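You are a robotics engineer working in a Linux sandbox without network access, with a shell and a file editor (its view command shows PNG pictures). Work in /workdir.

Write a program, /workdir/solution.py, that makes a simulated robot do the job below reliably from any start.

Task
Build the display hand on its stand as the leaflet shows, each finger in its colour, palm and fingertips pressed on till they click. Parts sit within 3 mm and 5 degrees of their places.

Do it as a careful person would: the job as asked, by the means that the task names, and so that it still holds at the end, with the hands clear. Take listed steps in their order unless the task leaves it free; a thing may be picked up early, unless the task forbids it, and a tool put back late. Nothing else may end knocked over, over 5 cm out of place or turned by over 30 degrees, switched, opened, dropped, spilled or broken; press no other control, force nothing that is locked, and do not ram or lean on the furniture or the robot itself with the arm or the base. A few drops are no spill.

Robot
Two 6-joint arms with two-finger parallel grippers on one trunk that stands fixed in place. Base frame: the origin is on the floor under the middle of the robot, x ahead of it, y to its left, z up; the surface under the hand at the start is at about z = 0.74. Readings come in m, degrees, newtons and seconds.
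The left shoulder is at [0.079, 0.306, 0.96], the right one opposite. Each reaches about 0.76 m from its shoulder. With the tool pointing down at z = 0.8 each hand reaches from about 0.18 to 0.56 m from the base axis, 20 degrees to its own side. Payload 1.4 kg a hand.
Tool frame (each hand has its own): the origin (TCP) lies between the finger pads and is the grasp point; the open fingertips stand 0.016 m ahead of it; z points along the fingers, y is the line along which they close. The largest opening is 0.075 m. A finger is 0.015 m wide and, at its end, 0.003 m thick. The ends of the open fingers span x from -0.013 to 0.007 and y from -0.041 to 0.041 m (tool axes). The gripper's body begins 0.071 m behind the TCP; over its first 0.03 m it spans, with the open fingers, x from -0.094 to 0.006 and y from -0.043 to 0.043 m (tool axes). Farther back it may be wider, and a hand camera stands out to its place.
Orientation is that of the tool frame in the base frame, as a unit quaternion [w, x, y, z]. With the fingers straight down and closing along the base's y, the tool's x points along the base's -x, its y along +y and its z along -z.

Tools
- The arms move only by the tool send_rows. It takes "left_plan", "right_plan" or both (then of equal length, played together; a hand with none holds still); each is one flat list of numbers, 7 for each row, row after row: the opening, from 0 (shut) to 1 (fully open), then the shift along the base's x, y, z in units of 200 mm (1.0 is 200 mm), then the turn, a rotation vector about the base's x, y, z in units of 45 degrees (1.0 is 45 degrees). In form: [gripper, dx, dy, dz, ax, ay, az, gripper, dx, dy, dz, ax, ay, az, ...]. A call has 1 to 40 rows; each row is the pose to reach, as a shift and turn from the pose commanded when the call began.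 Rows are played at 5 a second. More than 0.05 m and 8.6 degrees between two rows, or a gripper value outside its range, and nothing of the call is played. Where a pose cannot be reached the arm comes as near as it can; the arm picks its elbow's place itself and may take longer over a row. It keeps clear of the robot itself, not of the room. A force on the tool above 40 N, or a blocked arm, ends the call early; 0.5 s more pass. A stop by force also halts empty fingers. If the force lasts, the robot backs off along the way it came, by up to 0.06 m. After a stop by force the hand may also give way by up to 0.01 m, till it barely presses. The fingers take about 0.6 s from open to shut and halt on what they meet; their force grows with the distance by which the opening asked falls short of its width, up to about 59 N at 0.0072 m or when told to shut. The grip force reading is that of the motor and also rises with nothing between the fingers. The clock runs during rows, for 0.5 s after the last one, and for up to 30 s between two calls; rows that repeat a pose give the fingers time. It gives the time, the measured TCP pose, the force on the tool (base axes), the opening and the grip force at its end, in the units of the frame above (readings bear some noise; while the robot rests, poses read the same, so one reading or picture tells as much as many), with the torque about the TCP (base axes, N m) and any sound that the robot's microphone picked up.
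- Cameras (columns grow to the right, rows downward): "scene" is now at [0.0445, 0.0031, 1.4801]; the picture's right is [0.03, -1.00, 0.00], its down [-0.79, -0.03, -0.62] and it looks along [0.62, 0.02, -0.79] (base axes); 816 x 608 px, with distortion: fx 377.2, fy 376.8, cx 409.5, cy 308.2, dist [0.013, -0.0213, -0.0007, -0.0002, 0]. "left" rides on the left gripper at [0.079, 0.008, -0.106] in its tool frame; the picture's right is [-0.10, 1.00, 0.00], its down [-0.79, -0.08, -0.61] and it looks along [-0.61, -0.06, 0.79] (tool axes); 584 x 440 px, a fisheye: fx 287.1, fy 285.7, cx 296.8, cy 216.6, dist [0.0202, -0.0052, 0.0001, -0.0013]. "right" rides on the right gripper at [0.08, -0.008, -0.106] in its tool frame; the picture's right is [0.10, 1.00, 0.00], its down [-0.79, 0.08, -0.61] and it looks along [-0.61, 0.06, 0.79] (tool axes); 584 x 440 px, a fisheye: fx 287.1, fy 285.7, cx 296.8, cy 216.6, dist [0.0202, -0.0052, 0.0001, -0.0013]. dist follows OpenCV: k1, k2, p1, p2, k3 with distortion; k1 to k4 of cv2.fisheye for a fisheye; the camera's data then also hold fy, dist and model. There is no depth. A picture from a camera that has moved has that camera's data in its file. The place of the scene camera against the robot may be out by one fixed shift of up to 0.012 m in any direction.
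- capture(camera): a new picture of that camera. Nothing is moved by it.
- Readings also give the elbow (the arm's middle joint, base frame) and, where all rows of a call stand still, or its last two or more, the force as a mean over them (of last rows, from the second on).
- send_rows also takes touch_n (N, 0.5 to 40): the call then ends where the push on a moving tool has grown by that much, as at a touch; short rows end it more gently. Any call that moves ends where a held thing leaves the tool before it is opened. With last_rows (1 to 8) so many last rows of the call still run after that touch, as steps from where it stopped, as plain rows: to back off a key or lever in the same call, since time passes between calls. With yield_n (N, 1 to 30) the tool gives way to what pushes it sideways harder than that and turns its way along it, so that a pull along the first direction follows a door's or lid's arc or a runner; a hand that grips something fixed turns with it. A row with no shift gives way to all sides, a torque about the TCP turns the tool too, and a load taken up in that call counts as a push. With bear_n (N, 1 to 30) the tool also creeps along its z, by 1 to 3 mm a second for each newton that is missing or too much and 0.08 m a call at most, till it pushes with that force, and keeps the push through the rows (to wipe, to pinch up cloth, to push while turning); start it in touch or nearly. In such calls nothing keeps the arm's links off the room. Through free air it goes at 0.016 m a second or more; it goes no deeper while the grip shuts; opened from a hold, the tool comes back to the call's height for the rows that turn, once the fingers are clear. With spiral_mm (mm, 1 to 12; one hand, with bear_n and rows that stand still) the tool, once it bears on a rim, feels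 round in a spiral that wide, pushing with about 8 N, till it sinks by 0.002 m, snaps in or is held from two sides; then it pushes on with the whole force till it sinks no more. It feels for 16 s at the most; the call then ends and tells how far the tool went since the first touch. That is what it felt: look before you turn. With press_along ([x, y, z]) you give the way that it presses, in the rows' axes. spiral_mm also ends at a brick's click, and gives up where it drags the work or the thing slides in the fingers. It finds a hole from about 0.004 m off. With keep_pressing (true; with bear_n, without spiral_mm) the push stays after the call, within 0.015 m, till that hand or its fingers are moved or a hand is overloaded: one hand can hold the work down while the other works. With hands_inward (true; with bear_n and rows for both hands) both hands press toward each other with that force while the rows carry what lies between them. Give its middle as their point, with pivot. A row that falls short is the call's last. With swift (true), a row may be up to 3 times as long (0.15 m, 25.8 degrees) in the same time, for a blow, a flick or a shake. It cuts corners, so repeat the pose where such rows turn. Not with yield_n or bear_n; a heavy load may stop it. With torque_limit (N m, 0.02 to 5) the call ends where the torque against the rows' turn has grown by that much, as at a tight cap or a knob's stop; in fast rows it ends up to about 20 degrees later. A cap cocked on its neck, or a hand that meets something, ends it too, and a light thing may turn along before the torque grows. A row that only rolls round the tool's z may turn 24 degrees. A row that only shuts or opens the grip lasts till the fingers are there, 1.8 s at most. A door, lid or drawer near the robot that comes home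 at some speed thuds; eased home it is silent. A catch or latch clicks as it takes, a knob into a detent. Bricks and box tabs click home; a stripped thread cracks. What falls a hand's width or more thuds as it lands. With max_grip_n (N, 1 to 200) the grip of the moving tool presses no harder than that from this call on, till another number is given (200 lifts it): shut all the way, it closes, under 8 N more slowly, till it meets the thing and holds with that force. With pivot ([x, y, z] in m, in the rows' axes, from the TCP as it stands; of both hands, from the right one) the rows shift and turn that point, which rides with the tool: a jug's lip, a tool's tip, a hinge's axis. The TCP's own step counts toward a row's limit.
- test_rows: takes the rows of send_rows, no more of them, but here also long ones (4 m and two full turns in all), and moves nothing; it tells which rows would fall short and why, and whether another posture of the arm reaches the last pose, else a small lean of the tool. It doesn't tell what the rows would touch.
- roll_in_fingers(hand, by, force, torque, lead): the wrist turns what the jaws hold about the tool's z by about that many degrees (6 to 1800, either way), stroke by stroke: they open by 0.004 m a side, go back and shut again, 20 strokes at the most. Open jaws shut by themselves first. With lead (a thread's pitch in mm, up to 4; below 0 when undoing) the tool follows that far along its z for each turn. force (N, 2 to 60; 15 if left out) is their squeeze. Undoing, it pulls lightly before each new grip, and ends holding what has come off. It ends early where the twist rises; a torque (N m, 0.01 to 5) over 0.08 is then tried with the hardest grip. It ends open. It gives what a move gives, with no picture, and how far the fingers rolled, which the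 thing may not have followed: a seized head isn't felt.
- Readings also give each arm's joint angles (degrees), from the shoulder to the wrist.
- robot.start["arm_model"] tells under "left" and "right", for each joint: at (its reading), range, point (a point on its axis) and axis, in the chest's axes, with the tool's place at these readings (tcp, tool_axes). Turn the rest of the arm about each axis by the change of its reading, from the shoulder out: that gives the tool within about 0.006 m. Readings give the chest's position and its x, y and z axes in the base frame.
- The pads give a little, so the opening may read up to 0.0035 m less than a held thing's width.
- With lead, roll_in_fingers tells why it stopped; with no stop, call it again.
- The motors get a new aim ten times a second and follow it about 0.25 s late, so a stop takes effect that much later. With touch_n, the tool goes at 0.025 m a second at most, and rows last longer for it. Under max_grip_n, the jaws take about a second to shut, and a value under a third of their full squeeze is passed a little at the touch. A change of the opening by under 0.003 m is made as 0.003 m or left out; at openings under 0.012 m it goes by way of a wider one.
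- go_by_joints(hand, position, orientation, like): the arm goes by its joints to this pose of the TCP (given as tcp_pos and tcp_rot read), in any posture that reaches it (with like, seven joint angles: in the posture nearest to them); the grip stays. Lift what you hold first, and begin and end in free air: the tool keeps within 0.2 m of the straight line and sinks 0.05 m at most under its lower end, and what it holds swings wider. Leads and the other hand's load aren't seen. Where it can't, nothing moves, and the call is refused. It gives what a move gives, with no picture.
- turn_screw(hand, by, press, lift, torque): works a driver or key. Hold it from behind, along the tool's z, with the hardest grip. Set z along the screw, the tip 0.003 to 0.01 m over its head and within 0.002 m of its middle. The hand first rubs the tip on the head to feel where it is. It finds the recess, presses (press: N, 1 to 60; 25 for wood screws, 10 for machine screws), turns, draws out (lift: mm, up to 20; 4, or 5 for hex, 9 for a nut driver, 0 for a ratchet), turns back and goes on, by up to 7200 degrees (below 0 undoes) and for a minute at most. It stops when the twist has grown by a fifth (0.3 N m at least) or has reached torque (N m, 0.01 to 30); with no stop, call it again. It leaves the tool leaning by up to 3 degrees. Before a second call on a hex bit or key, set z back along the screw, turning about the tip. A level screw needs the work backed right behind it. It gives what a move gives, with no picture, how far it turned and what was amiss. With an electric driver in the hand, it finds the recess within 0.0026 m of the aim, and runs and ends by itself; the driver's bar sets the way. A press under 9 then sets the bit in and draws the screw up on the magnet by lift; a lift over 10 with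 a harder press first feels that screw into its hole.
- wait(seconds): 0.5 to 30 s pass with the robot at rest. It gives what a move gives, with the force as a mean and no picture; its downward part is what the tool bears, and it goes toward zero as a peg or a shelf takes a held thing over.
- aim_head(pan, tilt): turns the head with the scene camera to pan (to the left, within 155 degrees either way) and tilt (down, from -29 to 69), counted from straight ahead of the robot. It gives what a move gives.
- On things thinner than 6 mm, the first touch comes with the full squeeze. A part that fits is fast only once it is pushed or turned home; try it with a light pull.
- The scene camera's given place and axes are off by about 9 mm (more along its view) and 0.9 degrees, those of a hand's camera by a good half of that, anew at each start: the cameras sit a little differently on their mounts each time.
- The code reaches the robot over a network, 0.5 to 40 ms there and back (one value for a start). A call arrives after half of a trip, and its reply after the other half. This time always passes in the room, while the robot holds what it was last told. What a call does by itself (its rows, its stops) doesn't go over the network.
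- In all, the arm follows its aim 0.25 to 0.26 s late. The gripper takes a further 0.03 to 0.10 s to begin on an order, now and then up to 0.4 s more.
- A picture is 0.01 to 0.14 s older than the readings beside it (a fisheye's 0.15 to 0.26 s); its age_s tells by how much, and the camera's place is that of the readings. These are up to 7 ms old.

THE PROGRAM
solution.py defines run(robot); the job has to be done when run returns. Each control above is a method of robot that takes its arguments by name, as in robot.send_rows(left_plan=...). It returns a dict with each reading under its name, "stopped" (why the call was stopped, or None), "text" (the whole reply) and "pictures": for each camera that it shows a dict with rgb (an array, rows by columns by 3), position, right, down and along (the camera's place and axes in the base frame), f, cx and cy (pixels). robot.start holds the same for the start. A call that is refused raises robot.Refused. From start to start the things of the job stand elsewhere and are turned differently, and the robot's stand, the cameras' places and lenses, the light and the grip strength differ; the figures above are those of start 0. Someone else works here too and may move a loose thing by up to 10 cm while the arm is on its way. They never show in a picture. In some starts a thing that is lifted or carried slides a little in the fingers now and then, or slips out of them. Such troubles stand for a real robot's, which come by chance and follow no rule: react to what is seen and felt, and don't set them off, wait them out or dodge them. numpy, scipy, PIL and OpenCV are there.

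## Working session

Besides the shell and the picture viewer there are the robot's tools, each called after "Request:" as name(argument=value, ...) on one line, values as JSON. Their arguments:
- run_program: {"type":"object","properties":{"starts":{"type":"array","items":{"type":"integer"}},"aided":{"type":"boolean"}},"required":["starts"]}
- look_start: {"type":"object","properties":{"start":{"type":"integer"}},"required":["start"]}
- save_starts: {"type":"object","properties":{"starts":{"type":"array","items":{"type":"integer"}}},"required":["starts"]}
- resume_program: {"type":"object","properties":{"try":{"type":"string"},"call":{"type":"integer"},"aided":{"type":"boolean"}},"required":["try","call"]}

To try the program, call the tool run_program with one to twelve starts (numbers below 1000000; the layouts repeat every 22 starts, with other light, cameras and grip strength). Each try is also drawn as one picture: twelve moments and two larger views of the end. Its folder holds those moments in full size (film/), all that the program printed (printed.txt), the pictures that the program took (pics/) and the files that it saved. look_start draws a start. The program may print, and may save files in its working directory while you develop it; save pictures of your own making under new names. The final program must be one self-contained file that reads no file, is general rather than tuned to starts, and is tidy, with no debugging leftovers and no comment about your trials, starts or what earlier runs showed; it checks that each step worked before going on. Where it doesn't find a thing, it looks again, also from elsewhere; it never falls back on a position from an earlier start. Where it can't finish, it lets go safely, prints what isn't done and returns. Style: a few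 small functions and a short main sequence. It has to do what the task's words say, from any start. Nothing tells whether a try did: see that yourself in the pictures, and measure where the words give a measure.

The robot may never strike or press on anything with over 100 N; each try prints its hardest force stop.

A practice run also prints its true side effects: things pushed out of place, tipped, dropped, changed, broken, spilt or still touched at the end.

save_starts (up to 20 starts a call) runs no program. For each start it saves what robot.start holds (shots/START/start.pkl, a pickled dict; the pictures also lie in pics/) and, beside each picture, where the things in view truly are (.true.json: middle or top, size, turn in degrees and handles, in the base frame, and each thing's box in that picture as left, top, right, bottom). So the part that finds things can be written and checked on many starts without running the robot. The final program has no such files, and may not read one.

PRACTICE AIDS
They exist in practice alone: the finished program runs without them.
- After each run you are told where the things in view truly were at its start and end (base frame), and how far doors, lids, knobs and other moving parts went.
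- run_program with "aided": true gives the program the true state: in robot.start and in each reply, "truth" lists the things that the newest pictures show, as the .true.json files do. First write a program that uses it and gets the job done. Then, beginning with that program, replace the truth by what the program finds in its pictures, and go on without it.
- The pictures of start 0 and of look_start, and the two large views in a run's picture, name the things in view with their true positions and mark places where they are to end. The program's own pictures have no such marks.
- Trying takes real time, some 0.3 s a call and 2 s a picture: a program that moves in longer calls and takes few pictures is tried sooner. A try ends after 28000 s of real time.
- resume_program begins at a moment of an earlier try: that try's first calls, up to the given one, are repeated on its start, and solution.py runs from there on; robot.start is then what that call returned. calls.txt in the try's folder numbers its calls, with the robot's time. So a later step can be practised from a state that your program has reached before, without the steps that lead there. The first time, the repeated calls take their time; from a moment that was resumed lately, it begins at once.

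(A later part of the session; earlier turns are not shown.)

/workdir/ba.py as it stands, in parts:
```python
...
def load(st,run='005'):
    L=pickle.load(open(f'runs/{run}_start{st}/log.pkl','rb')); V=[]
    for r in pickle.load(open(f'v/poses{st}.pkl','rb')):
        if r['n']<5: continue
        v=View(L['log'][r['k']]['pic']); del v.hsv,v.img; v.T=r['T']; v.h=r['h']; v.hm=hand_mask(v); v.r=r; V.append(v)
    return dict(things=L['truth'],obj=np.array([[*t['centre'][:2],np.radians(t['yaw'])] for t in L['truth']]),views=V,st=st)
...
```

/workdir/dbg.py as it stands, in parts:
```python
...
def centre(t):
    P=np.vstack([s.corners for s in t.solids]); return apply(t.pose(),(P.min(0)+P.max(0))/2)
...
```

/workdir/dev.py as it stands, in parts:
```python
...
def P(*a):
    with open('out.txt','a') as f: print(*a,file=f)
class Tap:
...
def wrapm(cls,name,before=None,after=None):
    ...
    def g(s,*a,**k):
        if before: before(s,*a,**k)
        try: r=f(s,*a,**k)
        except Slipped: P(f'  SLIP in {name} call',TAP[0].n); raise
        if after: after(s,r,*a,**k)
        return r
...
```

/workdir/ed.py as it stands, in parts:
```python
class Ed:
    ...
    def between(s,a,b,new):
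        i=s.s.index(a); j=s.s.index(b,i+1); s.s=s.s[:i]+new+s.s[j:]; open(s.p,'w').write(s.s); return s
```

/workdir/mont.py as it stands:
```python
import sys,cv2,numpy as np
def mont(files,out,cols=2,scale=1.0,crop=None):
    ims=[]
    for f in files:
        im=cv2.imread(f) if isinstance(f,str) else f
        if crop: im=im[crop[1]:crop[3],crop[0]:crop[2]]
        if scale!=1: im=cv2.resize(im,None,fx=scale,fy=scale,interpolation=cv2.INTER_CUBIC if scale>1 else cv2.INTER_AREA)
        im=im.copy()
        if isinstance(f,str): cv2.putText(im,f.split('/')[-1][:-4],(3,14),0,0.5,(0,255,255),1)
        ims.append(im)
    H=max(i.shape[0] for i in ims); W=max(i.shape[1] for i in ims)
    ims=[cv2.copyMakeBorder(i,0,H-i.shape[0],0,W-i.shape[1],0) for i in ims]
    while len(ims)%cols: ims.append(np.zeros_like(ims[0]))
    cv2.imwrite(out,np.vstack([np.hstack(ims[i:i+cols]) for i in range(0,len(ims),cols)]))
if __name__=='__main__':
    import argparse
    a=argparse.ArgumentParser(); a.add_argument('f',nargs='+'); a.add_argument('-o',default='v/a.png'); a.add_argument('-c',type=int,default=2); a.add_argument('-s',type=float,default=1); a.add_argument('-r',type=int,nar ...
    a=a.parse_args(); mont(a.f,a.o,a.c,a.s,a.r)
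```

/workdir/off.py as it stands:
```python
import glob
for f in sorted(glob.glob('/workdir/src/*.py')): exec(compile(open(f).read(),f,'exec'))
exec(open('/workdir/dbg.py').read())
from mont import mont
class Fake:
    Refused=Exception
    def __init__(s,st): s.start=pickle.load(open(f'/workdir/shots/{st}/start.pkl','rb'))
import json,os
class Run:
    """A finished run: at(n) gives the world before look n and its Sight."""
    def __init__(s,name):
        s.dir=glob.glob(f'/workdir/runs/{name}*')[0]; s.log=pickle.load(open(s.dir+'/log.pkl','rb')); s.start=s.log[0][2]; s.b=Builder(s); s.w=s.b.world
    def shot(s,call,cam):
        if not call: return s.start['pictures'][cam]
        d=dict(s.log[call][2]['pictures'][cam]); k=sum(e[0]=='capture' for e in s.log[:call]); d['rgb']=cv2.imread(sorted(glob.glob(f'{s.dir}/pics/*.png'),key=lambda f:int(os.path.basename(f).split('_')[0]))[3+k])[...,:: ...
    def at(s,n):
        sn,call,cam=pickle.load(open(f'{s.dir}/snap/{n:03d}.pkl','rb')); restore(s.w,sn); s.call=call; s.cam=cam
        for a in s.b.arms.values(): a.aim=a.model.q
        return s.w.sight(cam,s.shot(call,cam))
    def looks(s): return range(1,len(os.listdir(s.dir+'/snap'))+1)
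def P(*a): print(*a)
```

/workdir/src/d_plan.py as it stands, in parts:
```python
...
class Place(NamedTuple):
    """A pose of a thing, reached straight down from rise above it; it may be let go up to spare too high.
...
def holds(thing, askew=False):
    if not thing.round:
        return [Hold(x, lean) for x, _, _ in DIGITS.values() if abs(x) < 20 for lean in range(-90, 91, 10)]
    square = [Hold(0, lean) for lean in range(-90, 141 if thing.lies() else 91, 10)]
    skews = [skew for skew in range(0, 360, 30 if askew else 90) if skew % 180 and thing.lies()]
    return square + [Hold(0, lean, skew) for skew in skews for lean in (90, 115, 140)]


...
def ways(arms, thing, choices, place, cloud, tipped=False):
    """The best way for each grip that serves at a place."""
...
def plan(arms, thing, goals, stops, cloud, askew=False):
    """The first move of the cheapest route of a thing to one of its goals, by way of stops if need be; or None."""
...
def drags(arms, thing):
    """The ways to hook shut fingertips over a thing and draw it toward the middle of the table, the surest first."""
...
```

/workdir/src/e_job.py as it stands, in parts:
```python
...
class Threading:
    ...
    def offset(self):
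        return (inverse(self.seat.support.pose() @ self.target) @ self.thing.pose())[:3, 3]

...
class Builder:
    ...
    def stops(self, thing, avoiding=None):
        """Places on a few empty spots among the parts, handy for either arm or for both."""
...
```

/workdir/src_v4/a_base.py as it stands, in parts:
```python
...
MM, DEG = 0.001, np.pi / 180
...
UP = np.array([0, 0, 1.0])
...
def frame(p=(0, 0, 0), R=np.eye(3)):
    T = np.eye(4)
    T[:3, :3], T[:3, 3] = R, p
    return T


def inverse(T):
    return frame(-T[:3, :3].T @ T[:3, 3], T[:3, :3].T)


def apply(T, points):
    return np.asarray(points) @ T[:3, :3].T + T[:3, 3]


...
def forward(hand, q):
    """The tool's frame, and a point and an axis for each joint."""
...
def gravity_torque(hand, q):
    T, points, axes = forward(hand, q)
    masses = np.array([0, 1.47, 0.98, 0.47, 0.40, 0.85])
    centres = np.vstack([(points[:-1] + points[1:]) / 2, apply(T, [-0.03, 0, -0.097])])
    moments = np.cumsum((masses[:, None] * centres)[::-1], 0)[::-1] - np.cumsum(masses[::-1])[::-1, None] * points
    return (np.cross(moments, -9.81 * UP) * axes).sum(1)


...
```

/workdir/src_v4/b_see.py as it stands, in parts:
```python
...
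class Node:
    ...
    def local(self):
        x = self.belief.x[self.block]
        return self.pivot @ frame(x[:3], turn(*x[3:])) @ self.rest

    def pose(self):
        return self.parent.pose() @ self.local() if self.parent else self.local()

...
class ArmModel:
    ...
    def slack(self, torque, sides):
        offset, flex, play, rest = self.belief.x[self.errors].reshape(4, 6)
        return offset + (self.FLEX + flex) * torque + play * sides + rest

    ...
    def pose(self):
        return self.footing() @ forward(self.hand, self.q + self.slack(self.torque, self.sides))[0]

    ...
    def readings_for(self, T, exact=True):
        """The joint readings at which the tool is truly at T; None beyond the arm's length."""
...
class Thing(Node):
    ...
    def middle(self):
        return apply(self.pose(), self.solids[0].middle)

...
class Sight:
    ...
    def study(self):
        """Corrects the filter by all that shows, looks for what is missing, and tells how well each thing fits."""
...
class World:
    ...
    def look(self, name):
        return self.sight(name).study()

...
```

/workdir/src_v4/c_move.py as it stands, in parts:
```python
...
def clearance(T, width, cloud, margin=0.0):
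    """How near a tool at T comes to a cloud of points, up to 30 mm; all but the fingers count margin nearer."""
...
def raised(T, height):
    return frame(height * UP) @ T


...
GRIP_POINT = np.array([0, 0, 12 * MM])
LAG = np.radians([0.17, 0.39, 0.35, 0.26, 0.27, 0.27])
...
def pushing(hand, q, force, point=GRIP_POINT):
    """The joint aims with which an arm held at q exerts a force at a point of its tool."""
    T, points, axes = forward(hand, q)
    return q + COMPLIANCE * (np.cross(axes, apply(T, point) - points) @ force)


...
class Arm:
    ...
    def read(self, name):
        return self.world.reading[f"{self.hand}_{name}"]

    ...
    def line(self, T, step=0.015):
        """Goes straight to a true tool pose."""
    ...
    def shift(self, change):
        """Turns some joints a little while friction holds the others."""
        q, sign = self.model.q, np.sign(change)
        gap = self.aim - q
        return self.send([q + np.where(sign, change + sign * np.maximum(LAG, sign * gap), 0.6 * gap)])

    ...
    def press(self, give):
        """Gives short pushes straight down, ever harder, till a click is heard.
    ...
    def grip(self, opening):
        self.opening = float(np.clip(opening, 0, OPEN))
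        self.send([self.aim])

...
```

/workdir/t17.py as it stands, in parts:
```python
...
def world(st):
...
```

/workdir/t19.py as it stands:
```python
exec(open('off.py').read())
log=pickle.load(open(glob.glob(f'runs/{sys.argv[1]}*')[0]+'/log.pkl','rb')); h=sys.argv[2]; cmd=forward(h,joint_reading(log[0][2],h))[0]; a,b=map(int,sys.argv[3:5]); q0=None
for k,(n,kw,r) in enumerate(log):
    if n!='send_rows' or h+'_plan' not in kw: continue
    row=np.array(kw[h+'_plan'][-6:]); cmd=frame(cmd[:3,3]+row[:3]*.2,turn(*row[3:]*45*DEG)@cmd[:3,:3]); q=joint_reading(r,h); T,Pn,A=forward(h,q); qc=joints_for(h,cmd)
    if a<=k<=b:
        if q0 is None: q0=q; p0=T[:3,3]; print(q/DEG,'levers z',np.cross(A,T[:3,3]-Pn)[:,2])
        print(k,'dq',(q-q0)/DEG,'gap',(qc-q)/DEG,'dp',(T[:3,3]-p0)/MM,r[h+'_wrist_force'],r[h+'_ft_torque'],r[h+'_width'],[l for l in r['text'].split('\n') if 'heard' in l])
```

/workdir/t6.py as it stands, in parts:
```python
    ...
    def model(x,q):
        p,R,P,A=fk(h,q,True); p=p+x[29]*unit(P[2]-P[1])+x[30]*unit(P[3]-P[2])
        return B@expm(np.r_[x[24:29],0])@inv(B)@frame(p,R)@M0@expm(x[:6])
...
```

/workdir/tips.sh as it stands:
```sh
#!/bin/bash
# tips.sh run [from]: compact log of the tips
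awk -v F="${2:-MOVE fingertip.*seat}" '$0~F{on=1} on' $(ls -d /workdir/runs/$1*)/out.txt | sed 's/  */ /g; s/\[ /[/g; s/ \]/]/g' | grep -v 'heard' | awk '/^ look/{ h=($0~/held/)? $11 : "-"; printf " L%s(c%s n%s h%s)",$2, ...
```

```bash
cd /workdir; W=200 ./tips.sh 029_start20 'MOVE fingertip.*seat' | grep -v true | sed 's/L[0-9]*(c[0-9]* n[0-9]* h/(/g' | cut -c1-150 | head -70; OMP_NUM_THREADS=1 python3 t19.py 029_start20 left 505 518 | cut -c1-190
```

```text
MOVE fingertip 4 r20 seat -62 cost 0.4 0.6 h 0 from [0.35 -0.38] call 334
 (-) (-) took width 0.0162
 (0.00) (0.00) (0.00)  dip [-0.38 -0. -2.93] wiggle [-0.45 -0.03 -3.31]
 True/2 in (0, 0) [-1.1 -0.04 -0.81] [-4.7, -1.8, -1.0]
 (-) SEATED fingertip 4 [-0. -0. -0.] call 354
MOVE fingertip 5 l80 seat 36 cost 0.6 0.7 h 0 from [0.44 0.02] call 354
 (-) (-) took width 0.0166
 (0.69) (0.78) (0.00)  dip [0.04 -0.34 -0.66] wiggle [-0.52 -0.31 -1.53]
 True/3 in (0, 0) [-0.82 -0.28 0.91] [2.9, -3.3, -2.3]
 (-) SEATED fingertip 5 [0.09 -0.13 0.78] call 378
MOVE fingertip 1 r90 stop[0.28 0.07]lying cost 0.3 4.0 h 0 from [0.29 -0.23] call 378
 (-) (-) took width 0.0166
 (0.89) (-) NOW fingertip 1 [0.29 0.07 0.75] [1. -0.01 0.] 
MOVE fingertip 1 l60 seat -36 cost 0.7 0.5 h 0 from [0.29 0.07] call 393
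 (-) (-) took width 0.0158
 (0.00) (0.00) (0.00) (0.00) (0.00)  dip [0.13 -0.42 3.65] wiggle [-1.75 1.77 -1.16]
 False/2 MISS (0, 0) [-3.42 1.92 9.95] [-3.1, 3.8, -0.2]
 (0.00) (0.00)  dip [2.13 -1.13 0.01] wiggle [1.35 -0.79 -2.3]
 ! 427 stopped in row 14 (left hand): the arm was blocked; the commanded pose is now the measured one []
 False/4 MISS (0, 0) [0.08 -3.57 2.69] [-7.5, 7.2, 3.9]
 (0.00) (0.00) (0.00) (0.00) (0.00) (0.00)  dip [1.58 0. -3.31] wiggle [1.31 -0.24 -6.3]
 False/2 MISS (0, 2.5) [2.28 1.26 4.29] [0.2, -1.9, 5.2]
 (0.00) (0.00) (0.00) (0.00) (0.00) (0.00)  dip [0.81 -1.3 -4.89] ! 470 stopped in row 11 (left hand): the arm was blocked
 False/3 MISS (0, -2.5) [2.19 1.43 3.52] [-3.0, 3.5, 1.2]
 (0.00) (0.00)  dip [1.42 0.23 -5.38] True/2 in (2.5, 0) [1.4 -0.3 -0.28] [3.4, -5.1, 4.0]
 (-) SEATED fingertip 1 [0. 0. -0.] call 479
MOVE fingertip 3 l-90 stop[0.44 0.29]lying cost 0.3 4.2 h 0 from [0.38 0.08] call 479
 (-) (-) took width 0.0166
 (0.00) (-) NOW fingertip 3 [0.44 0.3 0.75] [-0.02 1. 0.] 
MOVE fingertip 3 l70 seat 12 cost 0.7 0.6 h 0 from [0.44 0.3] call 495
 (-) (-) took width 0.0166
 (0.75) (0.76) (0.00)  dip [0.64 -1.02 -2.08] wiggle [0.2 -0.82 -4.6]
 ! 517 stopped in row 12 (left hand): the arm was blocked; the commanded pose is now the measured one []
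 False/4 MISS (0, 0) [0.6 -0.14 2.96] [-1.7, 1.9, 1.9]
 (0.00) (0.00) (0.76) (0.00) (0.82) (0.00)  dip [0.45 -0.54 -5.89] ! 541 stopped in row 11 (left hand): the arm was blocke
 False/4 MISS (0, 0) [1.48 0.74 4.88] [-1.6, 3.4, 2.7]
 (0.70) (0.00) (0.69) (0.00) (0.72) (0.00)  dip [0.7 0.58 -5.39] ! 565 stopped in row 11 (left hand): the arm was blocked;
 False/4 MISS (0, 2.5) [0.01 -0.36 3.77] [-1.9, 2.3, 2.3]
 (0.80) (0.00) (0.00) (0.00) (0.00) (0.00)  dip [0.31 -0.68 -6.31] ! 583 stopped in row 11 (left hand): the arm was blocke
 False/4 MISS (0, -2.5) [0.16 0.23 3.56] [-1.6, 3.3, 3.2]
 (0.72) (0.00) (0.00) (0.00) (0.79) (0.00)  dip [1.26 0.04 -5.53] ! 604 stopped in row 11 (left hand): the arm was blocked
 False/4 MISS (2.5, 0) [0.96 0.01 4.23] [-2.6, 3.1, 2.4]
 (0.80) (0.00) (0.78) (0.00) (0.59) (0.00)  dip [0.14 -1.39 -3.11] wiggle [0.11 -1.27 -4.85]
 False/3 MISS (-2.5, 0) [0.56 -0.66 5.55] [-2.0, 1.6, 4.9]
 (0.64) (-) NOW fingertip 3 [0.43 0.3 0.75] [0.02 1. 0.] 
MOVE fingertip 3 l60 seat 12 cost 0.8 0.5 h 0 from [0.43 0.3] call 633
 (-) (-) (-) NOT TAKEN width 0.0166
 NOW fingertip 3 [0.43 0.3 0.75] [0.08 1. 0.] 
MOVE fingertip 3 l80 seat 12 cost 0.5 1.0 h 0 from [0.43 0.3] call 640
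 (-) (-) took width 0.0158
 (0.82) (0.00) (0.00) (0.00) (0.00)  dip [0.22 0.02 -1.74] wiggle [-0.15 -0.52 -3.]
 True/2 in (0, 0) [-0.04 -0.92 1.06] [3.8, -1.2, -0.1]
 (-) SEATED fingertip 3 [-0. -0. 0.] call 667
MOVE fingertip 2 l130 stop[0.29 0.09]lying cost 0.9 4.6 h 0 from [0.62 0.06] call 667
 (-) (-) took width 0.0166
 (0.85) (-) NOW fingertip 2 [0.28 0.07 0.75] [0.03 -1. 0.] 
MOVE fingertip 2 l60 seat -12 cost 0.7 0.5 h 0 from [0.28 0.07] call 683
 (-) ! 686 stopped in row 4 (left hand): the force on the tool passed its limit at 40 N (the readings are from after the stop); the commanded pose is 
 (-) NOT TAKEN width 0.0166
 NOW fingertip 2 [0.27 0.08 0.75] [0.06 -1. 0.] 
MOVE fingertip 2 l70 seat -12 cost 0.6 0.7 h 0 from [0.27 0.08] call 689
 (-) (-) took width 0.0162
 (0.80) (0.78) (0.00) (0.74) (0.00)  dip [0.64 -0.04 -0.85] wiggle [0.28 -0.44 -2.65]
 True/2 in (0, 0) [-0.47 -0.93 0.78] [1.8, -2.8, 1.2]
 (-) SEATED fingertip 2 [0.02 -0.17 0.77] call 714
 (-) seen [] z [69.88 109.86 118.96 120.91 127.66] fit [0.92 0.81 0.94 0.86 0.87]
END []
real 1747 in calls 986 calls 721 looks 203
[ 15.01  45.3   92.77  47.08  21.9  -71.4 ] levers z [ 0.   -0.36 -0.18  0.03  0.1  -0.  ]
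505 dq [0. 0. 0. 0. 0. 0.] gap [ 1.32  1.24 -1.33  1.59  0.43  2.24] dp [0. 0. 0.] [1.7, 0.0, -0.2] [0.01, 0.01, -0.01] 0.0166 []
506 dq [-73.52 -17.99  -5.99 -49.49 -68.79  45.9 ] gap [-0.32 -0.16  1.16  1.5  -1.21 -1.23] dp [ -10.08 -424.26  245.09] [-2.4, 3.4, -1.3] [0.06, 0.05, 0.01] 0.0166 []
507 dq [-73.7   -9.72  -6.06 -49.47 -69.01  45.91] gap [-0.15  0.05  0.85  1.44 -1.   -1.21] dp [  -8.14 -429.83  166.97] [0.8, -2.5, 0.3] [0.07, 0.01, 0.04] 0.0166 []
509 dq [-72.52  -8.78  -8.71 -44.21 -64.88  47.9 ] gap [ 0.1   0.01  0.53  1.56 -0.76 -0.8 ] dp [  -5.31 -428.23  158.1 ] [1.0, -2.6, -0.4] [-0.01, -0.02, 0.02] 0.0166 []
512 dq [-72.68  -8.06  -9.55 -43.47 -65.2   47.81] gap [ 0.27  0.72  1.2   1.05 -0.28 -0.97] dp [  -5.48 -429.6   155.31] [-5.2, 6.2, 1.4] [-0.03, 0.04, -0.02] 0.0166 []
513 dq [-72.6   -7.51 -10.69 -41.68 -65.    47.4 ] gap [ 0.05  0.84  1.85  2.07  0.14 -1.04] dp [  -5.38 -429.49  152.98] [-0.2, 1.0, 2.8] [0.1, 0.02, -0.01] 0.0166 []
514 dq [-72.42  -6.99 -11.8  -40.1  -64.69  47.3 ] gap [-0.04  0.66  1.68  1.8  -0.12 -1.33] dp [  -4.49 -429.06  151.19] [-3.2, 3.0, 1.2] [-0.03, -0.08, 0.0] 0.0162 []
515 dq [-72.4   -6.15 -13.89 -37.41 -64.58  47.3 ] gap [ 0.12  0.36  2.65  0.65  0.1  -1.41] dp [  -4.23 -429.63  150.42] [-2.1, -0.4, 3.6] [-0.01, 0.05, 0.02] 0.0162 []
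516 dq [-72.5   -5.34 -15.69 -35.31 -64.98  47.1 ] gap [ 0.23  0.42  2.32  1.19  0.62 -1.21] dp [  -4.04 -430.12  149.93] [-5.1, 6.6, 1.6] [-0.1, -0.06, 0.02] 0.0162 []
517 dq [-72.84  -5.01 -16.29 -34.69 -65.59  47.1 ] gap [ 0.47  0.93  1.11  2.66  0.86 -1.44] dp [  -5.57 -431.37  149.98] [-1.7, 1.9, 1.9] [-0.01, 0.01, 0.04] 0.0162 []
518 dq [-72.61  -8.07  -8.95 -43.97 -63.99  48.3 ] gap [ 0.22 -1.09  2.06  2.07 -0.26 -1.32] dp [  -6.87 -430.89  151.51] [1.7, -3.2, 0.4] [-0.04, -0.04, 0.0] 0.0162 []
```

```bash
cd /workdir; cat > t52.py <<'E'
exec(open('off.py').read())
R=Run(sys.argv[1]); a,b=map(int,sys.argv[2:4])
for n in R.looks():
    sn,call,cam=pickle.load(open(f'{R.dir}/snap/{n:03d}.pkl','rb'))
    if not a<=call<=b: continue
    s=R.at(n); s.study(); t=next((t for t in R.w.things.values() if isinstance(t.parent,ArmModel)),None)
    if not t: continue
    tr=[x for x in R.log[R.call][2].get('truth',[]) if x['name']=='fingertip' and np.linalg.norm(x['centre']-centre(t))<.02]
    L=inverse(t.parent.pose())@t.pose(); Pm=inverse(R.w.things['palm'].pose())
    print(n,call,cam[0],'c',centre(t)*1000,'tilt %.1f'%(np.arccos(t.pose()[2,2].clip(-1,1))/DEG),'grip at',apply(inverse(L),GRIP_POINT)/MM,'toolz',Pm[:3,:3]@t.parent.pose()[:3,2],'|',*[(np.array(x['centre'])*1000,x['tilt']) for x in tr])
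E
OMP_NUM_THREADS=1 python3 t52.py 029_start20 400 665 | cut -c1-170 | awk 'NR%2==1 || /array/'
```

```text
115 407 l c [ 503.62 -126.4   946.4 ] tilt 2.6 grip at [ 1.02  0.06 11.67] toolz [-0.87 -0.   -0.5 ] |
117 410 s c [ 502.77 -127.72  938.82] tilt 0.5 grip at [ 1.02  0.06 11.67] toolz [-0.88  0.02 -0.47] |
119 414 s c [ 505.26 -125.04  944.01] tilt 1.8 grip at [ 1.02  0.06 11.67] toolz [-0.89  0.02 -0.45] |
121 421 s c [ 505.28 -124.3   942.67] tilt 1.1 grip at [ 1.02  0.06 11.67] toolz [-0.88  0.02 -0.47] |
123 430 s c [ 506.11 -125.95  928.26] tilt 1.9 grip at [ 1.02  0.06 11.67] toolz [-0.86  0.02 -0.5 ] |
125 436 s c [ 506.18 -126.19  929.74] tilt 3.3 grip at [ 1.02  0.06 11.67] toolz [-0.85  0.01 -0.52] |
127 442 s c [ 506.28 -126.55  930.48] tilt 4.5 grip at [ 1.02  0.06 11.67] toolz [-0.85  0.01 -0.53] |
129 453 s c [ 505.82 -126.33  928.91] tilt 1.2 grip at [ 1.02  0.06 11.67] toolz [-0.87  0.   -0.49] |
131 456 s c [ 505.59 -126.36  929.14] tilt 2.0 grip at [ 1.02  0.06 11.67] toolz [-0.86  0.02 -0.51] |
133 462 s c [ 505.95 -127.15  928.88] tilt 4.1 grip at [ 1.02  0.06 11.67] toolz [-0.85  0.05 -0.53] |
135 473 s c [ 505.68 -126.22  928.05] tilt 1.5 grip at [ 1.02  0.06 11.67] toolz [-0.87  0.03 -0.5 ] |
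139 491 l c [437.97 300.77 781.26] tilt 90.2 grip at [1.2  0.03 9.87] toolz [ 0.03 -0.02 -1.  ] | (array([448., 297., 781.]), 90)
143 508 l c [ 455.71 -121.41  946.31] tilt 4.1 grip at [0.83 0.04 9.45] toolz [-0.93  0.   -0.36] | (array([ 462., -124.,  945.]), 2)
144 510 l c [ 456.9  -120.58  936.9 ] tilt 0.9 grip at [0.79 0.02 9.43] toolz [-0.9   0.03 -0.43] | (array([ 463., -123.,  936.]), 4)
145 511 s c [ 456.9  -120.58  936.9 ] tilt 0.9 grip at [0.79 0.02 9.43] toolz [-0.9   0.03 -0.43] | (array([ 463., -123.,  936.]), 4)
146 519 l c [ 457.12 -120.92  930.13] tilt 1.9 grip at [0.79 0.02 9.43] toolz [-0.9   0.04 -0.44] | (array([ 463., -124.,  929.]), 5)
147 520 s c [ 457.12 -120.92  930.13] tilt 1.9 grip at [0.79 0.02 9.43] toolz [-0.9   0.04 -0.44] | (array([ 463., -124.,  929.]), 5)
148 525 l c [ 457.25 -121.4   929.85] tilt 3.7 grip at [0.78 0.07 9.27] toolz [-0.89  0.05 -0.45] | (array([ 463., -124.,  929.]), 7)
149 526 s c [ 457.25 -121.4   929.85] tilt 3.7 grip at [0.78 0.07 9.27] toolz [-0.89  0.05 -0.45] | (array([ 463., -124.,  929.]), 7)
150 531 l c [ 457.43 -121.54  929.8 ] tilt 5.0 grip at [0.71 0.1  9.22] toolz [-0.88  0.05 -0.47] | (array([ 464., -124.,  929.]), 9)
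151 532 s c [ 457.43 -121.54  929.8 ] tilt 5.0 grip at [0.71 0.1  9.22] toolz [-0.88  0.05 -0.47] | (array([ 464., -124.,  929.]), 9)
152 543 l c [ 456.65 -120.7   931.07] tilt 1.2 grip at [1.   0.06 9.4 ] toolz [-0.9   0.05 -0.43] | (array([ 463., -124.,  930.]), 5)
153 544 s c [ 456.65 -120.7   931.07] tilt 1.2 grip at [1.   0.06 9.4 ] toolz [-0.9   0.05 -0.43] | (array([ 463., -124.,  930.]), 5)
154 549 l c [ 456.51 -120.62  930.85] tilt 1.0 grip at [1.33 0.04 9.47] toolz [-0.9   0.04 -0.43] | (array([ 463., -124.,  930.]), 4)
155 550 s c [ 456.51 -120.62  930.85] tilt 1.0 grip at [1.33 0.04 9.47] toolz [-0.9   0.04 -0.43] | (array([ 463., -124.,  930.]), 4)
156 555 l c [ 456.29 -120.5   930.66] tilt 1.4 grip at [1.66 0.01 9.61] toolz [-0.9   0.03 -0.44] | (array([ 463., -124.,  930.]), 5)
157 556 s c [ 456.29 -120.5   930.66] tilt 1.4 grip at [1.66 0.01 9.61] toolz [-0.9   0.03 -0.44] | (array([ 463., -124.,  930.]), 5)
158 567 l c [ 456.43 -120.59  929.39] tilt 1.6 grip at [1.65 0.02 9.49] toolz [-0.9   0.03 -0.44] | (array([ 463., -124.,  929.]), 6)
159 568 s c [ 456.43 -120.59  929.39] tilt 1.6 grip at [1.65 0.02 9.49] toolz [-0.9   0.03 -0.44] | (array([ 463., -124.,  929.]), 6)
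160 570 l c [ 456.89 -120.64  929.12] tilt 1.3 grip at [1.65 0.02 9.49] toolz [-0.9   0.03 -0.44] | (array([ 463., -124.,  929.]), 5)
161 571 s c [ 456.89 -120.64  929.12] tilt 1.3 grip at [1.65 0.02 9.49] toolz [-0.9   0.03 -0.44] | (array([ 463., -124.,  929.]), 5)
162 573 l c [ 456.67 -120.71  929.14] tilt 1.8 grip at [1.65 0.02 9.49] toolz [-0.89  0.04 -0.45] | (array([ 463., -124.,  929.]), 6)
163 574 s c [ 456.67 -120.71  929.14] tilt 1.8 grip at [1.65 0.02 9.49] toolz [-0.89  0.04 -0.45] | (array([ 463., -124.,  929.]), 6)
164 585 l c [ 456.57 -120.62  929.53] tilt 1.6 grip at [1.49 0.04 9.32] toolz [-0.89  0.04 -0.46] | (array([ 464., -124.,  929.]), 6)
165 586 s c [ 456.57 -120.62  929.53] tilt 1.6 grip at [1.49 0.04 9.32] toolz [-0.89  0.04 -0.46] | (array([ 464., -124.,  929.]), 6)
166 590 l c [ 457.13 -120.75  929.27] tilt 0.8 grip at [1.49 0.04 9.32] toolz [-0.9   0.02 -0.44] | (array([ 463., -124.,  929.]), 6)
167 591 s c [ 457.13 -120.75  929.27] tilt 0.8 grip at [1.49 0.04 9.32] toolz [-0.9   0.02 -0.44] | (array([ 463., -124.,  929.]), 6)
168 594 l c [ 457.24 -120.88  929.16] tilt 1.9 grip at [1.43 0.04 9.39] toolz [-0.9   0.02 -0.43] | (array([ 463., -124.,  929.]), 6)
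169 595 s c [ 457.24 -120.88  929.16] tilt 1.9 grip at [1.43 0.04 9.39] toolz [-0.9   0.02 -0.43] | (array([ 463., -124.,  929.]), 6)
170 606 l c [ 456.97 -120.81  929.73] tilt 1.9 grip at [1.31 0.07 9.33] toolz [-0.88  0.04 -0.47] | (array([ 464., -124.,  929.]), 7)
171 607 s c [ 456.97 -120.81  929.73] tilt 1.9 grip at [1.31 0.07 9.33] toolz [-0.88  0.04 -0.47] | (array([ 464., -124.,  929.]), 7)
172 612 l c [ 456.95 -120.99  930.63] tilt 4.0 grip at [1.18 0.09 9.29] toolz [-0.86  0.1  -0.5 ] | (array([ 464., -124.,  930.]), 9)
173 613 s c [ 456.95 -120.99  930.63] tilt 4.0 grip at [1.18 0.09 9.29] toolz [-0.86  0.1  -0.5 ] | (array([ 464., -124.,  930.]), 9)
174 618 l c [ 452.84 -117.7   936.36] tilt 6.8 grip at [1.09 0.11 9.27] toolz [-0.83  0.14 -0.55] | (array([ 460., -121.,  936.]), 12)
175 619 s c [ 452.84 -117.7   936.36] tilt 6.8 grip at [1.09 0.11 9.27] toolz [-0.83  0.14 -0.55] | (array([ 460., -121.,  936.]), 12)
176 629 l c [437.18 297.53 773.25] tilt 88.8 grip at [1.09 0.08 9.31] toolz [-0.08  0.38 -0.92] | (array([448., 293., 773.]), 91)
183 653 l c [ 448.2  -120.23  939.91] tilt 4.6 grip at [ 2.6  -0.08  8.44] toolz [-0.98 -0.02 -0.2 ] | (array([ 453., -123.,  939.]), 4)
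184 655 l c [ 451.26 -121.99  935.57] tilt 0.9 grip at [ 2.6  -0.09  8.44] toolz [-0.96  0.01 -0.27] | (array([ 456., -125.,  935.]), 2)
185 656 s c [ 451.26 -121.99  935.57] tilt 0.9 grip at [ 2.6  -0.09  8.44] toolz [-0.96  0.01 -0.27] | (array([ 456., -125.,  935.]), 2)
186 659 l c [ 457.12 -119.24  934.89] tilt 0.7 grip at [ 2.6  -0.09  8.44] toolz [-0.96 -0.05 -0.26] | (array([ 462., -122.,  934.]), 2)
187 660 s c [ 457.12 -119.24  934.89] tilt 0.7 grip at [ 2.6  -0.09  8.44] toolz [-0.96 -0.05 -0.26] | (array([ 462., -122.,  934.]), 2)
```

```bash
cd /workdir; W=200 ./tips.sh 029_start7 'MOVE fingertip.*seat' | grep -v true | sed 's/L[0-9]*(c[0-9]* n[0-9]* h/(/g' | cut -c1-250 | head -24; OMP_NUM_THREADS=1 python3 t52.py 029_start7 385 470 | cut -c1-170 | awk '$3!="s"'; OMP_NUM_THREADS=1 python3 t19.py 029_start7 left 396 406 | cut -c1-190; grep -E '! (404|504)' runs/029_start7/out.txt
```

```text
MOVE fingertip 1 l60 seat -62 cost 0.8 0.5 h 0 from [0.28 0.29] call 366
 (-) (-) took width 0.0162
 (0.78) (0.65) (0.00) (0.55) (0.00) (0.00) (0.00)  dip [0.94 -0.52 -2.05] wiggle [0.89 -1.71 -3.32]
 ! 404 stopped in row 13 (left hand): the arm was blocked; the commanded pose is now the measured one ["left hand out of reach, approached as far as the arm can: row 13 (row 13: the arm would meet the
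 False/5 MISS (0, 0) [-6.54 -1.63 4.36] [-15.6, 10.9, 16.7]
 (0.00) (0.00) (0.00) (0.00) (0.70) (0.00)  dip [0.91 -1.29 -4.16] False/2 MISS (0, 0) [0.78 -1.91 6.28] [-5.6, 5.5, 9.7]
 (0.00) (0.00) (0.00) (0.00) (0.00) (0.00)  dip [0.35 -0.62 -4.96] ! 450 stopped in row 10 (left hand): the arm was blocke
 False/4 MISS (0, 2.5) [0.39 -2.74 5.] [-2.8, 3.6, 8.7]
 (0.00) (0.00) (0.65) (0.00) (0.54) (0.00)  dip [1.93 -0.75 -3.11] wiggle [1.83 -0.28 -5.25]
 True/1 in (0, -2.5) [1.39 0.25 0.78] [-0.6, 1.5, 2.2]
 (-) SEATED fingertip 1 [-0.25 0.37 1.22] call 470
MOVE fingertip 5 r-50 seat 36 cost 0.9 0.7 h 0 from [0.42 -0.33] call 470
 (-) (-) took width 0.0159
 (0.53) (0.50) (0.73) (0.53) (0.68) (0.53) (0.68)  dip [0.89 0.01 -1.84] wiggle [-0.5 -0.6 -3.01]
 True/3 in (0, 0) [-1.01 -0.78 0.84] [3.9, -0.4, 0.7]
 (-) SEATED fingertip 5 [-0.18 0.26 2.42] call 500
MOVE fingertip 2 l-60 seat -36 cost 0.7 0.7 h 0 from [0.44 0.28] call 500
 (-) ! 504 stopped in row 3 (left hand): the force on the tool passed its limit at 40 N (the readings are from after the stop); the commanded pose is now the measured one []
 (-) NOT TAKEN width 0.0162
 NOW fingertip 2 [0.44 0.28 0.75] [-1. -0.01 0.] 
MOVE fingertip 3 l-60 seat -36 cost 0.7 0.8 h 0 from [0.47 0.19] call 507
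 (-) (-) took width 0.0165
 (0.49) (0.48) (0.77) (0.00) (0.79) (0.00) (0.79)  dip [0.45 -0.02 -1.65] wiggle [0.47 -0.35 -3.2]
 True/2 in (0, 0) [0.26 0.03 0.27] [0.1, 0.2, 2.0]
110 387 l c [456.69  65.18 883.6 ] tilt 3.3 grip at [-0.14  0.03  9.86] toolz [ 0.72  0.46 -0.51] | (array([448.,  63., 883.]), 4)
112 393 l c [455.04  65.56 884.  ] tilt 5.9 grip at [-0.12  0.03  9.85] toolz [ 0.72  0.46 -0.52] | (array([446.,  64., 883.]), 6)
114 406 l c [450.4   69.91 879.34] tilt 2.8 grip at [-0.12  0.03  9.85] toolz [ 0.75  0.34 -0.57] | (array([443.,  70., 879.]), 4)
116 412 l c [451.06  70.57 880.1 ] tilt 5.9 grip at [-0.12  0.03  9.85] toolz [ 0.74  0.31 -0.6 ] | (array([442.,  69., 880.]), 7)
118 418 l c [450.13  70.17 882.52] tilt 9.6 grip at [1.01 0.15 9.93] toolz [ 0.73  0.29 -0.62] | (array([442.,  68., 882.]), 11)
120 428 l c [450.48  72.36 880.17] tilt 1.8 grip at [1.02 0.15 9.92] toolz [ 0.71  0.42 -0.57] | (array([443.,  70., 880.]), 4)
122 434 l c [450.65  72.38 880.31] tilt 2.8 grip at [1.04 0.15 9.91] toolz [ 0.69  0.43 -0.58] | (array([443.,  70., 880.]), 5)
124 440 l c [451.17  72.14 880.04] tilt 4.4 grip at [1.05 0.15 9.9 ] toolz [ 0.66  0.45 -0.6 ] | (array([443.,  69., 879.]), 7)
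126 452 l c [447.52  74.98 884.59] tilt 1.5 grip at [1.05 0.15 9.9 ] toolz [ 0.71  0.43 -0.56] | (array([440.,  72., 884.]), 4)
128 456 l c [451.26  71.79 882.79] tilt 1.1 grip at [0.08 0.1  9.82] toolz [ 0.71  0.43 -0.55] | (array([443.,  70., 882.]), 3)
130 462 l c [450.88  72.08 884.02] tilt 2.8 grip at [-0.65  0.05  9.74] toolz [ 0.71  0.44 -0.55] | (array([442.,  70., 883.]), 4)
[-29.98  11.48 133.89 -24.71   9.29  18.9 ] levers z [-0.   -0.43 -0.37 -0.19  0.01  0.01]
396 dq [0. 0. 0. 0. 0. 0.] gap [0.1  0.16 0.28 1.45 0.06 0.47] dp [0. 0. 0.] [-0.4, 1.8, 1.7] [-0.01, 0.02, -0.06] 0.0162 []
397 dq [-0.23  0.02  0.09 -0.31 -0.99  0.1 ] gap [ 0.09  0.26  0.35  0.82 -0.4   0.1 ] dp [0.98 0.74 0.22] [0.3, 0.5, 0.6] [-0.06, 0.0, -0.04] 0.0162 []
398 dq [-0.38  0.33  0.42 -1.19 -1.11  0.1 ] gap [ 0.01  1.15  0.12  1.01 -0.41 -0.03] dp [ 0.69 -0.01 -1.47] [-1.3, 1.1, 5.0] [0.01, 0.02, -0.02] 0.0162 []
399 dq [-1.02  0.44  0.93 -2.13 -2.39 -0.1 ] gap [ 0.14  1.04  0.69  2.28  0.51 -0.15] dp [-0.41 -1.01 -2.64] [-2.0, 2.2, 2.3] [-0.02, -0.04, 0.0] 0.0162 []
400 dq [-1.34  0.71  1.72 -3.79 -3.29 -0.2 ] gap [-0.19  0.73  0.26  2.45  0.13 -0.2 ] dp [-0.67 -0.78 -4.3 ] [-0.7, 0.7, 1.6] [-0.05, -0.04, -0.01] 0.0162 []
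401 dq [-1.62  0.84  2.23 -4.98 -4.29 -0.5 ] gap [-0.22  0.88  0.51  1.99  0.25 -0.01] dp [-0.4  -0.38 -4.76] [-1.8, 1.9, 4.5] [0.01, 0.1, 0.03] 0.0162 []
402 dq [-2.17  0.95  2.82 -6.29 -5.61 -0.8 ] gap [ 0.04  0.93  0.43  2.12  0.58 -0.02] dp [-0.84 -0.9  -4.96] [-4.8, 3.1, 5.1] [-0.04, 0.04, 0.0] 0.0162 []
403 dq [-2.5   1.02  3.2  -7.1  -6.5  -1.2 ] gap [-0.19  0.98  0.61  1.64  0.16  0.08] dp [-1.21 -0.99 -5.28] [-0.6, 1.3, 3.3] [0.0, 0.11, 0.04] 0.0162 []
404 dq [-2.79 -0.14  5.25 -8.28 -7.7  -1.7 ] gap [-0.24  4.01  0.3   7.9   0.58 -0.19] dp [-7.01  3.8  -5.95] [-15.6, 10.9, 16.7] [-0.15, 0.08, -0.08] 0.0162 []
405 dq [ 2.14  0.2  -2.5   5.9   2.62 -7.31] gap [0.69 3.   0.21 6.07 2.25 1.9 ] dp [-2.17  5.44 -4.  ] [-3.4, 3.1, 1.1] [0.05, -0.06, 0.04] 0.0162 []
  ! 404 stopped in row 13 (left hand): the arm was blocked; the commanded pose is now the measured one ["left hand out of reach, approached as far as the arm can: row 13 (row 13: the arm would meet the robot's body; short by 0.015 m and 3.0 degrees)"]
  ! 504 stopped in row 3 (left hand): the force on the tool passed its limit at 40 N (the readings are from after the stop); the commanded pose is now the measured one []
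```

```bash
cd /workdir; OMP_NUM_THREADS=1 python3 t19.py 029_start7 left 501 506 | cut -c1-190; OMP_NUM_THREADS=1 python3 t19.py 029_start20 left 684 693 | cut -c1-190; grep -n -B2 -A2 -E '! 504' runs/029_start7/out.txt | cut -c1-100; grep -n -B2 -A2 -E '! 686' runs/029_start20/out.txt | cut -c1-100; python3 - <<'E'
import pickle,numpy as np
np.set_printoptions(precision=3,suppress=True)
for d,k in(('029_start7',504),('029_start20',686)):
    l=pickle.load(open(f'/workdir/runs/{d}/log.pkl','rb')); print(np.reshape(l[k][1]['left_plan'],(-1,7))*[1,200,200,200,45,45,45]); print(l[k-2][2]['left_tcp_pos'],l[k][2]['left_tcp_pos'],l[k][2]['text'][-300:])
E
```

```text
[ -3.83  22.4  127.79   2.49  -1.89  -0.  ] levers z [-0.   -0.35 -0.24 -0.07 -0.    0.  ]
502 dq [0. 0. 0. 0. 0. 0.] gap [ 3.94  9.11 -0.68  1.86  3.68  3.49] dp [0. 0. 0.] [0.1, 0.7, 1.4] [-0.02, 0.03, -0.03] 0.0322 []
504 dq [ 0.01  4.93  2.54 -8.18 -0.1   0.  ] gap [ 3.76 10.79 -1.8   0.31  3.68  3.35] dp [ -1.68   0.49 -29.68] [0.3, 0.5, 0.0] [-0.02, -0.03, 0.06] 0.0322 []
505 dq [-0.06  4.95  2.53 -8.19 -0.22  0.  ] gap [ 3.83 10.77 -1.8   0.31  3.79  3.35] dp [ -1.7    0.36 -29.75] [-1.2, 0.3, -0.4] [0.0, -0.02, -0.01] 0.0322 []
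506 dq [-0.05 -3.17  0.22  2.2  -0.22  0.01] gap [ 3.82  9.26 -0.01 -0.35  3.83  3.34] dp [-1.41  0.45 15.34] [-0.2, 1.0, -1.2] [-0.05, -0.05, -0.02] 0.0322 []
[-59.45  54.91  80.18  71.77 -15.93  23.91] levers z [-0.   -0.29 -0.08  0.14 -0.06  0.  ]
684 dq [0. 0. 0. 0. 0. 0.] gap [-0.46  9.69  2.05 -4.56 -2.18 -4.12] dp [0. 0. 0.] [-1.8, 2.9, -0.6] [-0.04, 0.01, 0.02] 0.0302 []
686 dq [-0.15  4.42  0.06 -4.86 -0.87 -0.31] gap [-0.02 11.49 -0.68 -4.28 -1.61 -3.12] dp [  2.09  -0.92 -33.61] [0.1, -0.3, 1.3] [-0.08, 0.04, 0.01] 0.0302 []
687 dq [-0.15  4.47  0.03 -4.85 -0.88 -0.31] gap [-0.02 11.44 -0.65 -4.29 -1.61 -3.12] dp [  2.08  -0.91 -33.77] [-0.9, -0.1, 1.0] [0.01, 0.01, 0.0] 0.0302 []
688 dq [ 0.08 -1.3  -0.19  1.11 -0.89 -0.2 ] gap [-0.09  9.16  2.73 -5.84 -1.65 -3.12] dp [ 3.03  0.2  10.49] [-1.9, 3.2, 0.8] [-0.08, -0.05, 0.03] 0.0302 []
690 dq [  2.55 -10.4   11.15 -10.86   4.43   3.69] gap [-0.02  9.29  3.51 -6.93 -1.93 -2.67] dp [3.48 2.58 8.07] [0.9, -2.2, -0.3] [0.01, 0.0, 0.0] 0.0302 []
692 dq [  2.37  -5.43  12.44 -17.34   4.41   3.09] gap [-0.3  11.68  0.5  -5.65 -2.39 -2.95] dp [  2.57   1.47 -31.58] [-0.6, 0.0, 1.7] [-0.01, 0.02, -0.03] 0.0302 []
273-MOVE fingertip 2 l-60 seat -36 cost 0.7 0.7 h 0 from [0.44 0.28] call 500
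274-  look 143 call 503 l 5 min 0.65 d 0.8 0.25
275:  ! 504 stopped in row 3 (left hand): the force on the tool passed its limit at 40 N (the readin
276-  look 144 call 507 l 6 min 0.71 d 0.4 0.11
277-  NOT TAKEN width 0.0162
386-MOVE fingertip 2 l60 seat -12 cost 0.7 0.5 h 0 from [0.28 0.07] call 683
387-  look 193 call 685 l 1 min 0.86 d 1.0 0.24
388:  ! 686 stopped in row 4 (left hand): the force on the tool passed its limit at 40 N (the readin
389-  look 194 call 689 l 1 min 0.86 d 0.1 0.04
390-  NOT TAKEN width 0.0166
[[  0.423   0.229  -1.099 -21.482  -0.237   0.018  -0.126]
 [  0.423   1.987  -0.788 -34.666   0.057  -1.707  -0.008]
 [  0.423   1.987  -0.788 -34.666   0.057  -1.707  -0.008]]
[0.4251, 0.281, 0.7878] [0.4234, 0.2815, 0.7581] .0, 0.9602]
chest axes: [[1.0, 0.0, 0.0], [0.0, 1.0, 0.0], [0.0, 0.0, 1.0]]
head pan, tilt: [0.1, 62.2]
stops so far: 3, the hardest at 40 N
stopped in row 3 (left hand): the force on the tool passed its limit at 40 N (the readings are from after the stop); the commanded pose is now the measured one
[[  0.423  -1.798   0.757 -19.248  -0.094  -0.001   0.23 ]
 [  0.423   1.135  -0.079 -29.705  -0.427  -0.156  -0.063]
 [  0.423   3.821  -1.136 -40.161  -0.76   -0.311  -0.415]
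 [  0.423   3.821  -1.136 -40.161  -0.76   -0.311  -0.415]]
[0.2728, 0.0631, 0.7945] [0.2748, 0.0622, 0.7609] 002, 0.96]
chest axes: [[1.0, 0.0, 0.0], [0.0, 1.0, 0.0], [0.0, 0.0, 1.0]]
head pan, tilt: [-4.7, 66.9]
stops so far: 8, the hardest at 40 N
stopped in row 4 (left hand): the force on the tool passed its limit at 40 N (the readings are from after the stop); the commanded pose is now the measured one
```

```bash
cd /workdir; python3 - <<'E'
from ed import Ed
e=Ed('src/b_see.py')
e('''        self.round = len(solids) == 1
''','''        self.round, self.weight = len(solids) == 1, PALM_WEIGHT * (name == "palm")
''')
e=Ed('src/a_base.py')
e('''PALM_SHAPE = [''','''PALM_WEIGHT = 1.1
PALM_SHAPE = [''')
e=Ed('src/c_move.py')
e('''    def send(self, path''','''    def bearing(self, q):
        """How far the joints' aims have to lie beyond q to bear the load."""
        return pushing(self.hand, q, self.load.weight * UP) - q if self.load else np.zeros(6)

    def send(self, path''')
e('LAG * np.sign(q - before), lead)','self.bearing(q) + LAG * np.sign(q - before), lead)')
e('''        shares = np.linspace(0, 1, int(np.linalg.norm(shift) / step) + 2)[1:]
''','''        shares = np.sin(np.linspace(0, np.pi / 2, int(np.linalg.norm(shift) / step) + 2)[1:])
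''')
e('"""Goes straight to a true tool pose."""','"""Goes straight to a true tool pose, slowing toward the end."""')
e('''        q, sign = self.model.q, np.sign(change)
''','''        q, sign = self.model.q + self.bearing(self.model.q), np.sign(change)
''')
e('''        distances = []
''','''        distances, coarseness = [], np.full(6, 0.13 * DEG)
''')
e('len(distances) > 4','len(distances) > 5')
e('np.square(A * 0.13 * DEG).sum()','np.square(A * coarseness[joints]).sum()')
e('''            if not self.shift(min(offers, key=lambda offer: offer[0])[1]):
                return distances + [np.inf]
''','''            q, change = self.model.q, min(offers, key=lambda offer: offer[0])[1]
            if not self.shift(change):
                return distances + [np.inf]
            coarseness = np.maximum(coarseness, abs(self.model.q - q - change) * (change != 0))
''')
e.between('    def press(self, give):','    def grip(self','''    def push(self, T, force):
        """Gives one short push straight down from a true tool pose; true if a click was heard."""
        self.clicked, q = False, self.model.readings_for(T)
        self.send([pushing(self.hand, q, -f * UP) for f in (0.9 * force, force, 0.97 * force, 1.5)], 0, 0.025)
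        return self.clicked

    def regrip(self):
        """Lets go for a moment, which takes the strain off a part that is wedged on its pin."""
        self.send([self.model.q])
        self.grip(self.span + 5 * MM)
        self.grip(0)

''')
e('''        T, points, axes = forward(self.hand, q + self.model.slack(0, 0))
''','''        T, points, axes = forward(self.hand, q + self.model.slack(gravity_torque(self.hand, q), 0))
''')
e('''        """Goes to joint readings by the shortest of some ways that lead clear over everything."""
        start, cloud = self.model.q, self.world.cloud(self.load)
''','''        """Goes to a posture, as reach gives it, by the shortest of some ways that lead clear over everything."""
        start, cloud = self.model.q, self.world.cloud(self.load)
        goal = goal + self.model.slack(0, 0) - self.model.slack(gravity_torque(self.hand, goal), 0)
''')
e('''        """The joint readings for a true tool pose, or None if it lies too near the arm's limits."""''','''        """The posture for a true tool pose, flex aside; None if it lies too near the arm's limits."""''')
e('''            self.aim = self.model.q + np.clip(self.aim - self.model.q, -4 * LAG, 4 * LAG)
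''','''            q = self.model.q + self.bearing(self.model.q)
            self.aim = np.clip(self.aim, q - 4 * LAG, q + 4 * LAG)
''')
e=Ed('src/d_plan.py')
e('''    The fingers open by play there, and may have to push down by push newtons.
''','''    The fingers open by play there, may have to push down by push newtons, and lean by lean degrees at most.
''')
e('''    push: float = 0
''','''    push: float = 0
    lean: int = 180
''')
e('''    for hold in choices:
''','''    for hold in (hold for hold in choices if abs(hold.lean) <= place.lean):
''')
e=Ed('src/e_job.py')
e('''                      spare * MM, (5 if tight else 14) * MM, 22 * self.clicks) for yaw in ((0,) if thing.round else (0, np.pi))]
''','''                      spare * MM, (5 if tight else 14) * MM, 22 * self.clicks, 180 if thing.round else 50)
                for yaw in ((0,) if thing.round else (0, np.pi))]
''')
e('''HAND_ROOM =''','''# Rounds of pushes, in newtons, for a part that has to click.
PUSHES = [(9, 17), (17, 22, 28), (22, 28, 33), (28, 33, 33)]
HAND_ROOM =''')
e('''    def go_to(self, height):
        self.arm.line(raised(self.seat.support.pose() @ self.target, height) @ inverse(self.thing.local()))
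''','''    def tool_at(self, offset):
        """The tool's pose with the part upright at an offset from its target."""
        return self.seat.support.pose() @ self.target @ frame(offset) @ inverse(self.thing.local())

    def go_to(self, height):
        self.arm.line(self.tool_at(height * UP))
''')
e('''    def attempt(self, aside, lowest):
        """True if the part went onto its pin down to lowest and, where it has to, clicked."""
        self.go_to(self.entry + 7 * MM)
''','''    def press_home(self):
        """Pushes ever harder till the part clicks, unless it strays or isn't on its pin."""
        start = self.offset()[:2]
        for forces in PUSHES:
            for force in forces:
                if self.arm.push(self.tool_at(np.r_[start, self.offset()[2]]), force):
                    return True
                if np.linalg.norm(self.offset()[:2] - start) > 5 * MM:
                    return False
            if self.offset()[2] > self.entry - 3.5 * MM:
                return False
            self.arm.regrip()
        return False

    def attempt(self, aside, lowest):
        """True if the part went onto its pin down to lowest and, where it has to, clicked."""
        if self.offset()[2] < self.entry - 2 * MM:
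            self.go_to(self.entry + 20 * MM)
        self.go_to(self.entry + 7 * MM)
''')
e('return self.arm.press(0.8 * MM)','return self.press_home()')
e('self.arm.press(-np.inf)','self.press_home()')
e('''            self.world.look(arm.hand)
            change =''','''            if thing not in self.world.look(arm.hand):
                self.world.look("scene")
            change =''')
e=Ed('dev.py')
e('''wrapm(Arm,'press',lambda s,*a:globals().update(N0=TAP[0].n),lambda s,r,*a:P('   click',r,'pushes',TAP[0].n-N0))''','''PU=[]
wrapm(Arm,'push',None,lambda s,r,T,f:PU.append('%d:%.1f'%(f,THR.offset()[2]/MM)))
wrapm(Arm,'regrip',None,lambda s,r:PU.append('R'))
wrapm(Threading,'press_home',lambda s:PU.clear(),lambda s,r:P('   click',r,'pushes',','.join(PU)))''')
e=Ed('dbg.py')
e('''    for k,v in s["things"].items():
''','''    for k,v in s["things"].items():
        v.pop("weight",0)
''')
E
cat > t53.py <<'E'
exec(open('off.py').read())
R=Run('029_start0'); s=R.at(9); s.study(); b=R.b; w=b.world
b.area=ConvexHull([t.middle()[:2] for t in w.things.values() if t.known]).equations
for t in w.things.values(): t.may_lie=True
t=w.things['fingertip 4']; arms=b.arms.values(); print(t.middle(),t.pose()[:3,2], w.things['stand'].middle(), w.things['palm'].middle())
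for name,cl in (('all',w.cloud(t)),('no palm',w.cloud(t,w.things['palm'])),('no stand',w.cloud(t,w.things['stand'])),('only fixtures',w.fixtures),('none',np.array([[0,0,0.]]))):
    f=ways(arms,t,holds(t,True),Place(t.pose()),cl); print(name,[(g.hand[0],g.hold[1:],round(x.cost,1)) for g,x in f.items()][:8],len(f))
ch=list(drags(arms,t)); print(len(ch), max([min(clearance(T,2*t.radius,w.cloud(t),3*MM) for T in c[1]) for c in ch],default=None))
print(plan(arms,t,b.stops(t),[],w.cloud(t),True))
E
OMP_NUM_THREADS=1 python3 t53.py
```

```text
[ 0.59 -0.03  0.75] [1.   0.04 0.  ] [ 0.48 -0.05  0.75] [ 0.64 -0.17  0.77]
all [] 0
no palm [] 0
no stand [('r', (120, 0), np.float64(0.9)), ('l', (130, 0), np.float64(1.0)), ('r', (130, 0), np.float64(0.9))] 3
only fixtures [('r', (120, 0), np.float64(0.9)), ('l', (130, 0), np.float64(1.0)), ('r', (130, 0), np.float64(0.9))] 3
none [('r', (120, 0), np.float64(0.9)), ('l', (130, 0), np.float64(1.0)), ('r', (130, 0), np.float64(0.9))] 3
490 -0.0011827108
None
```

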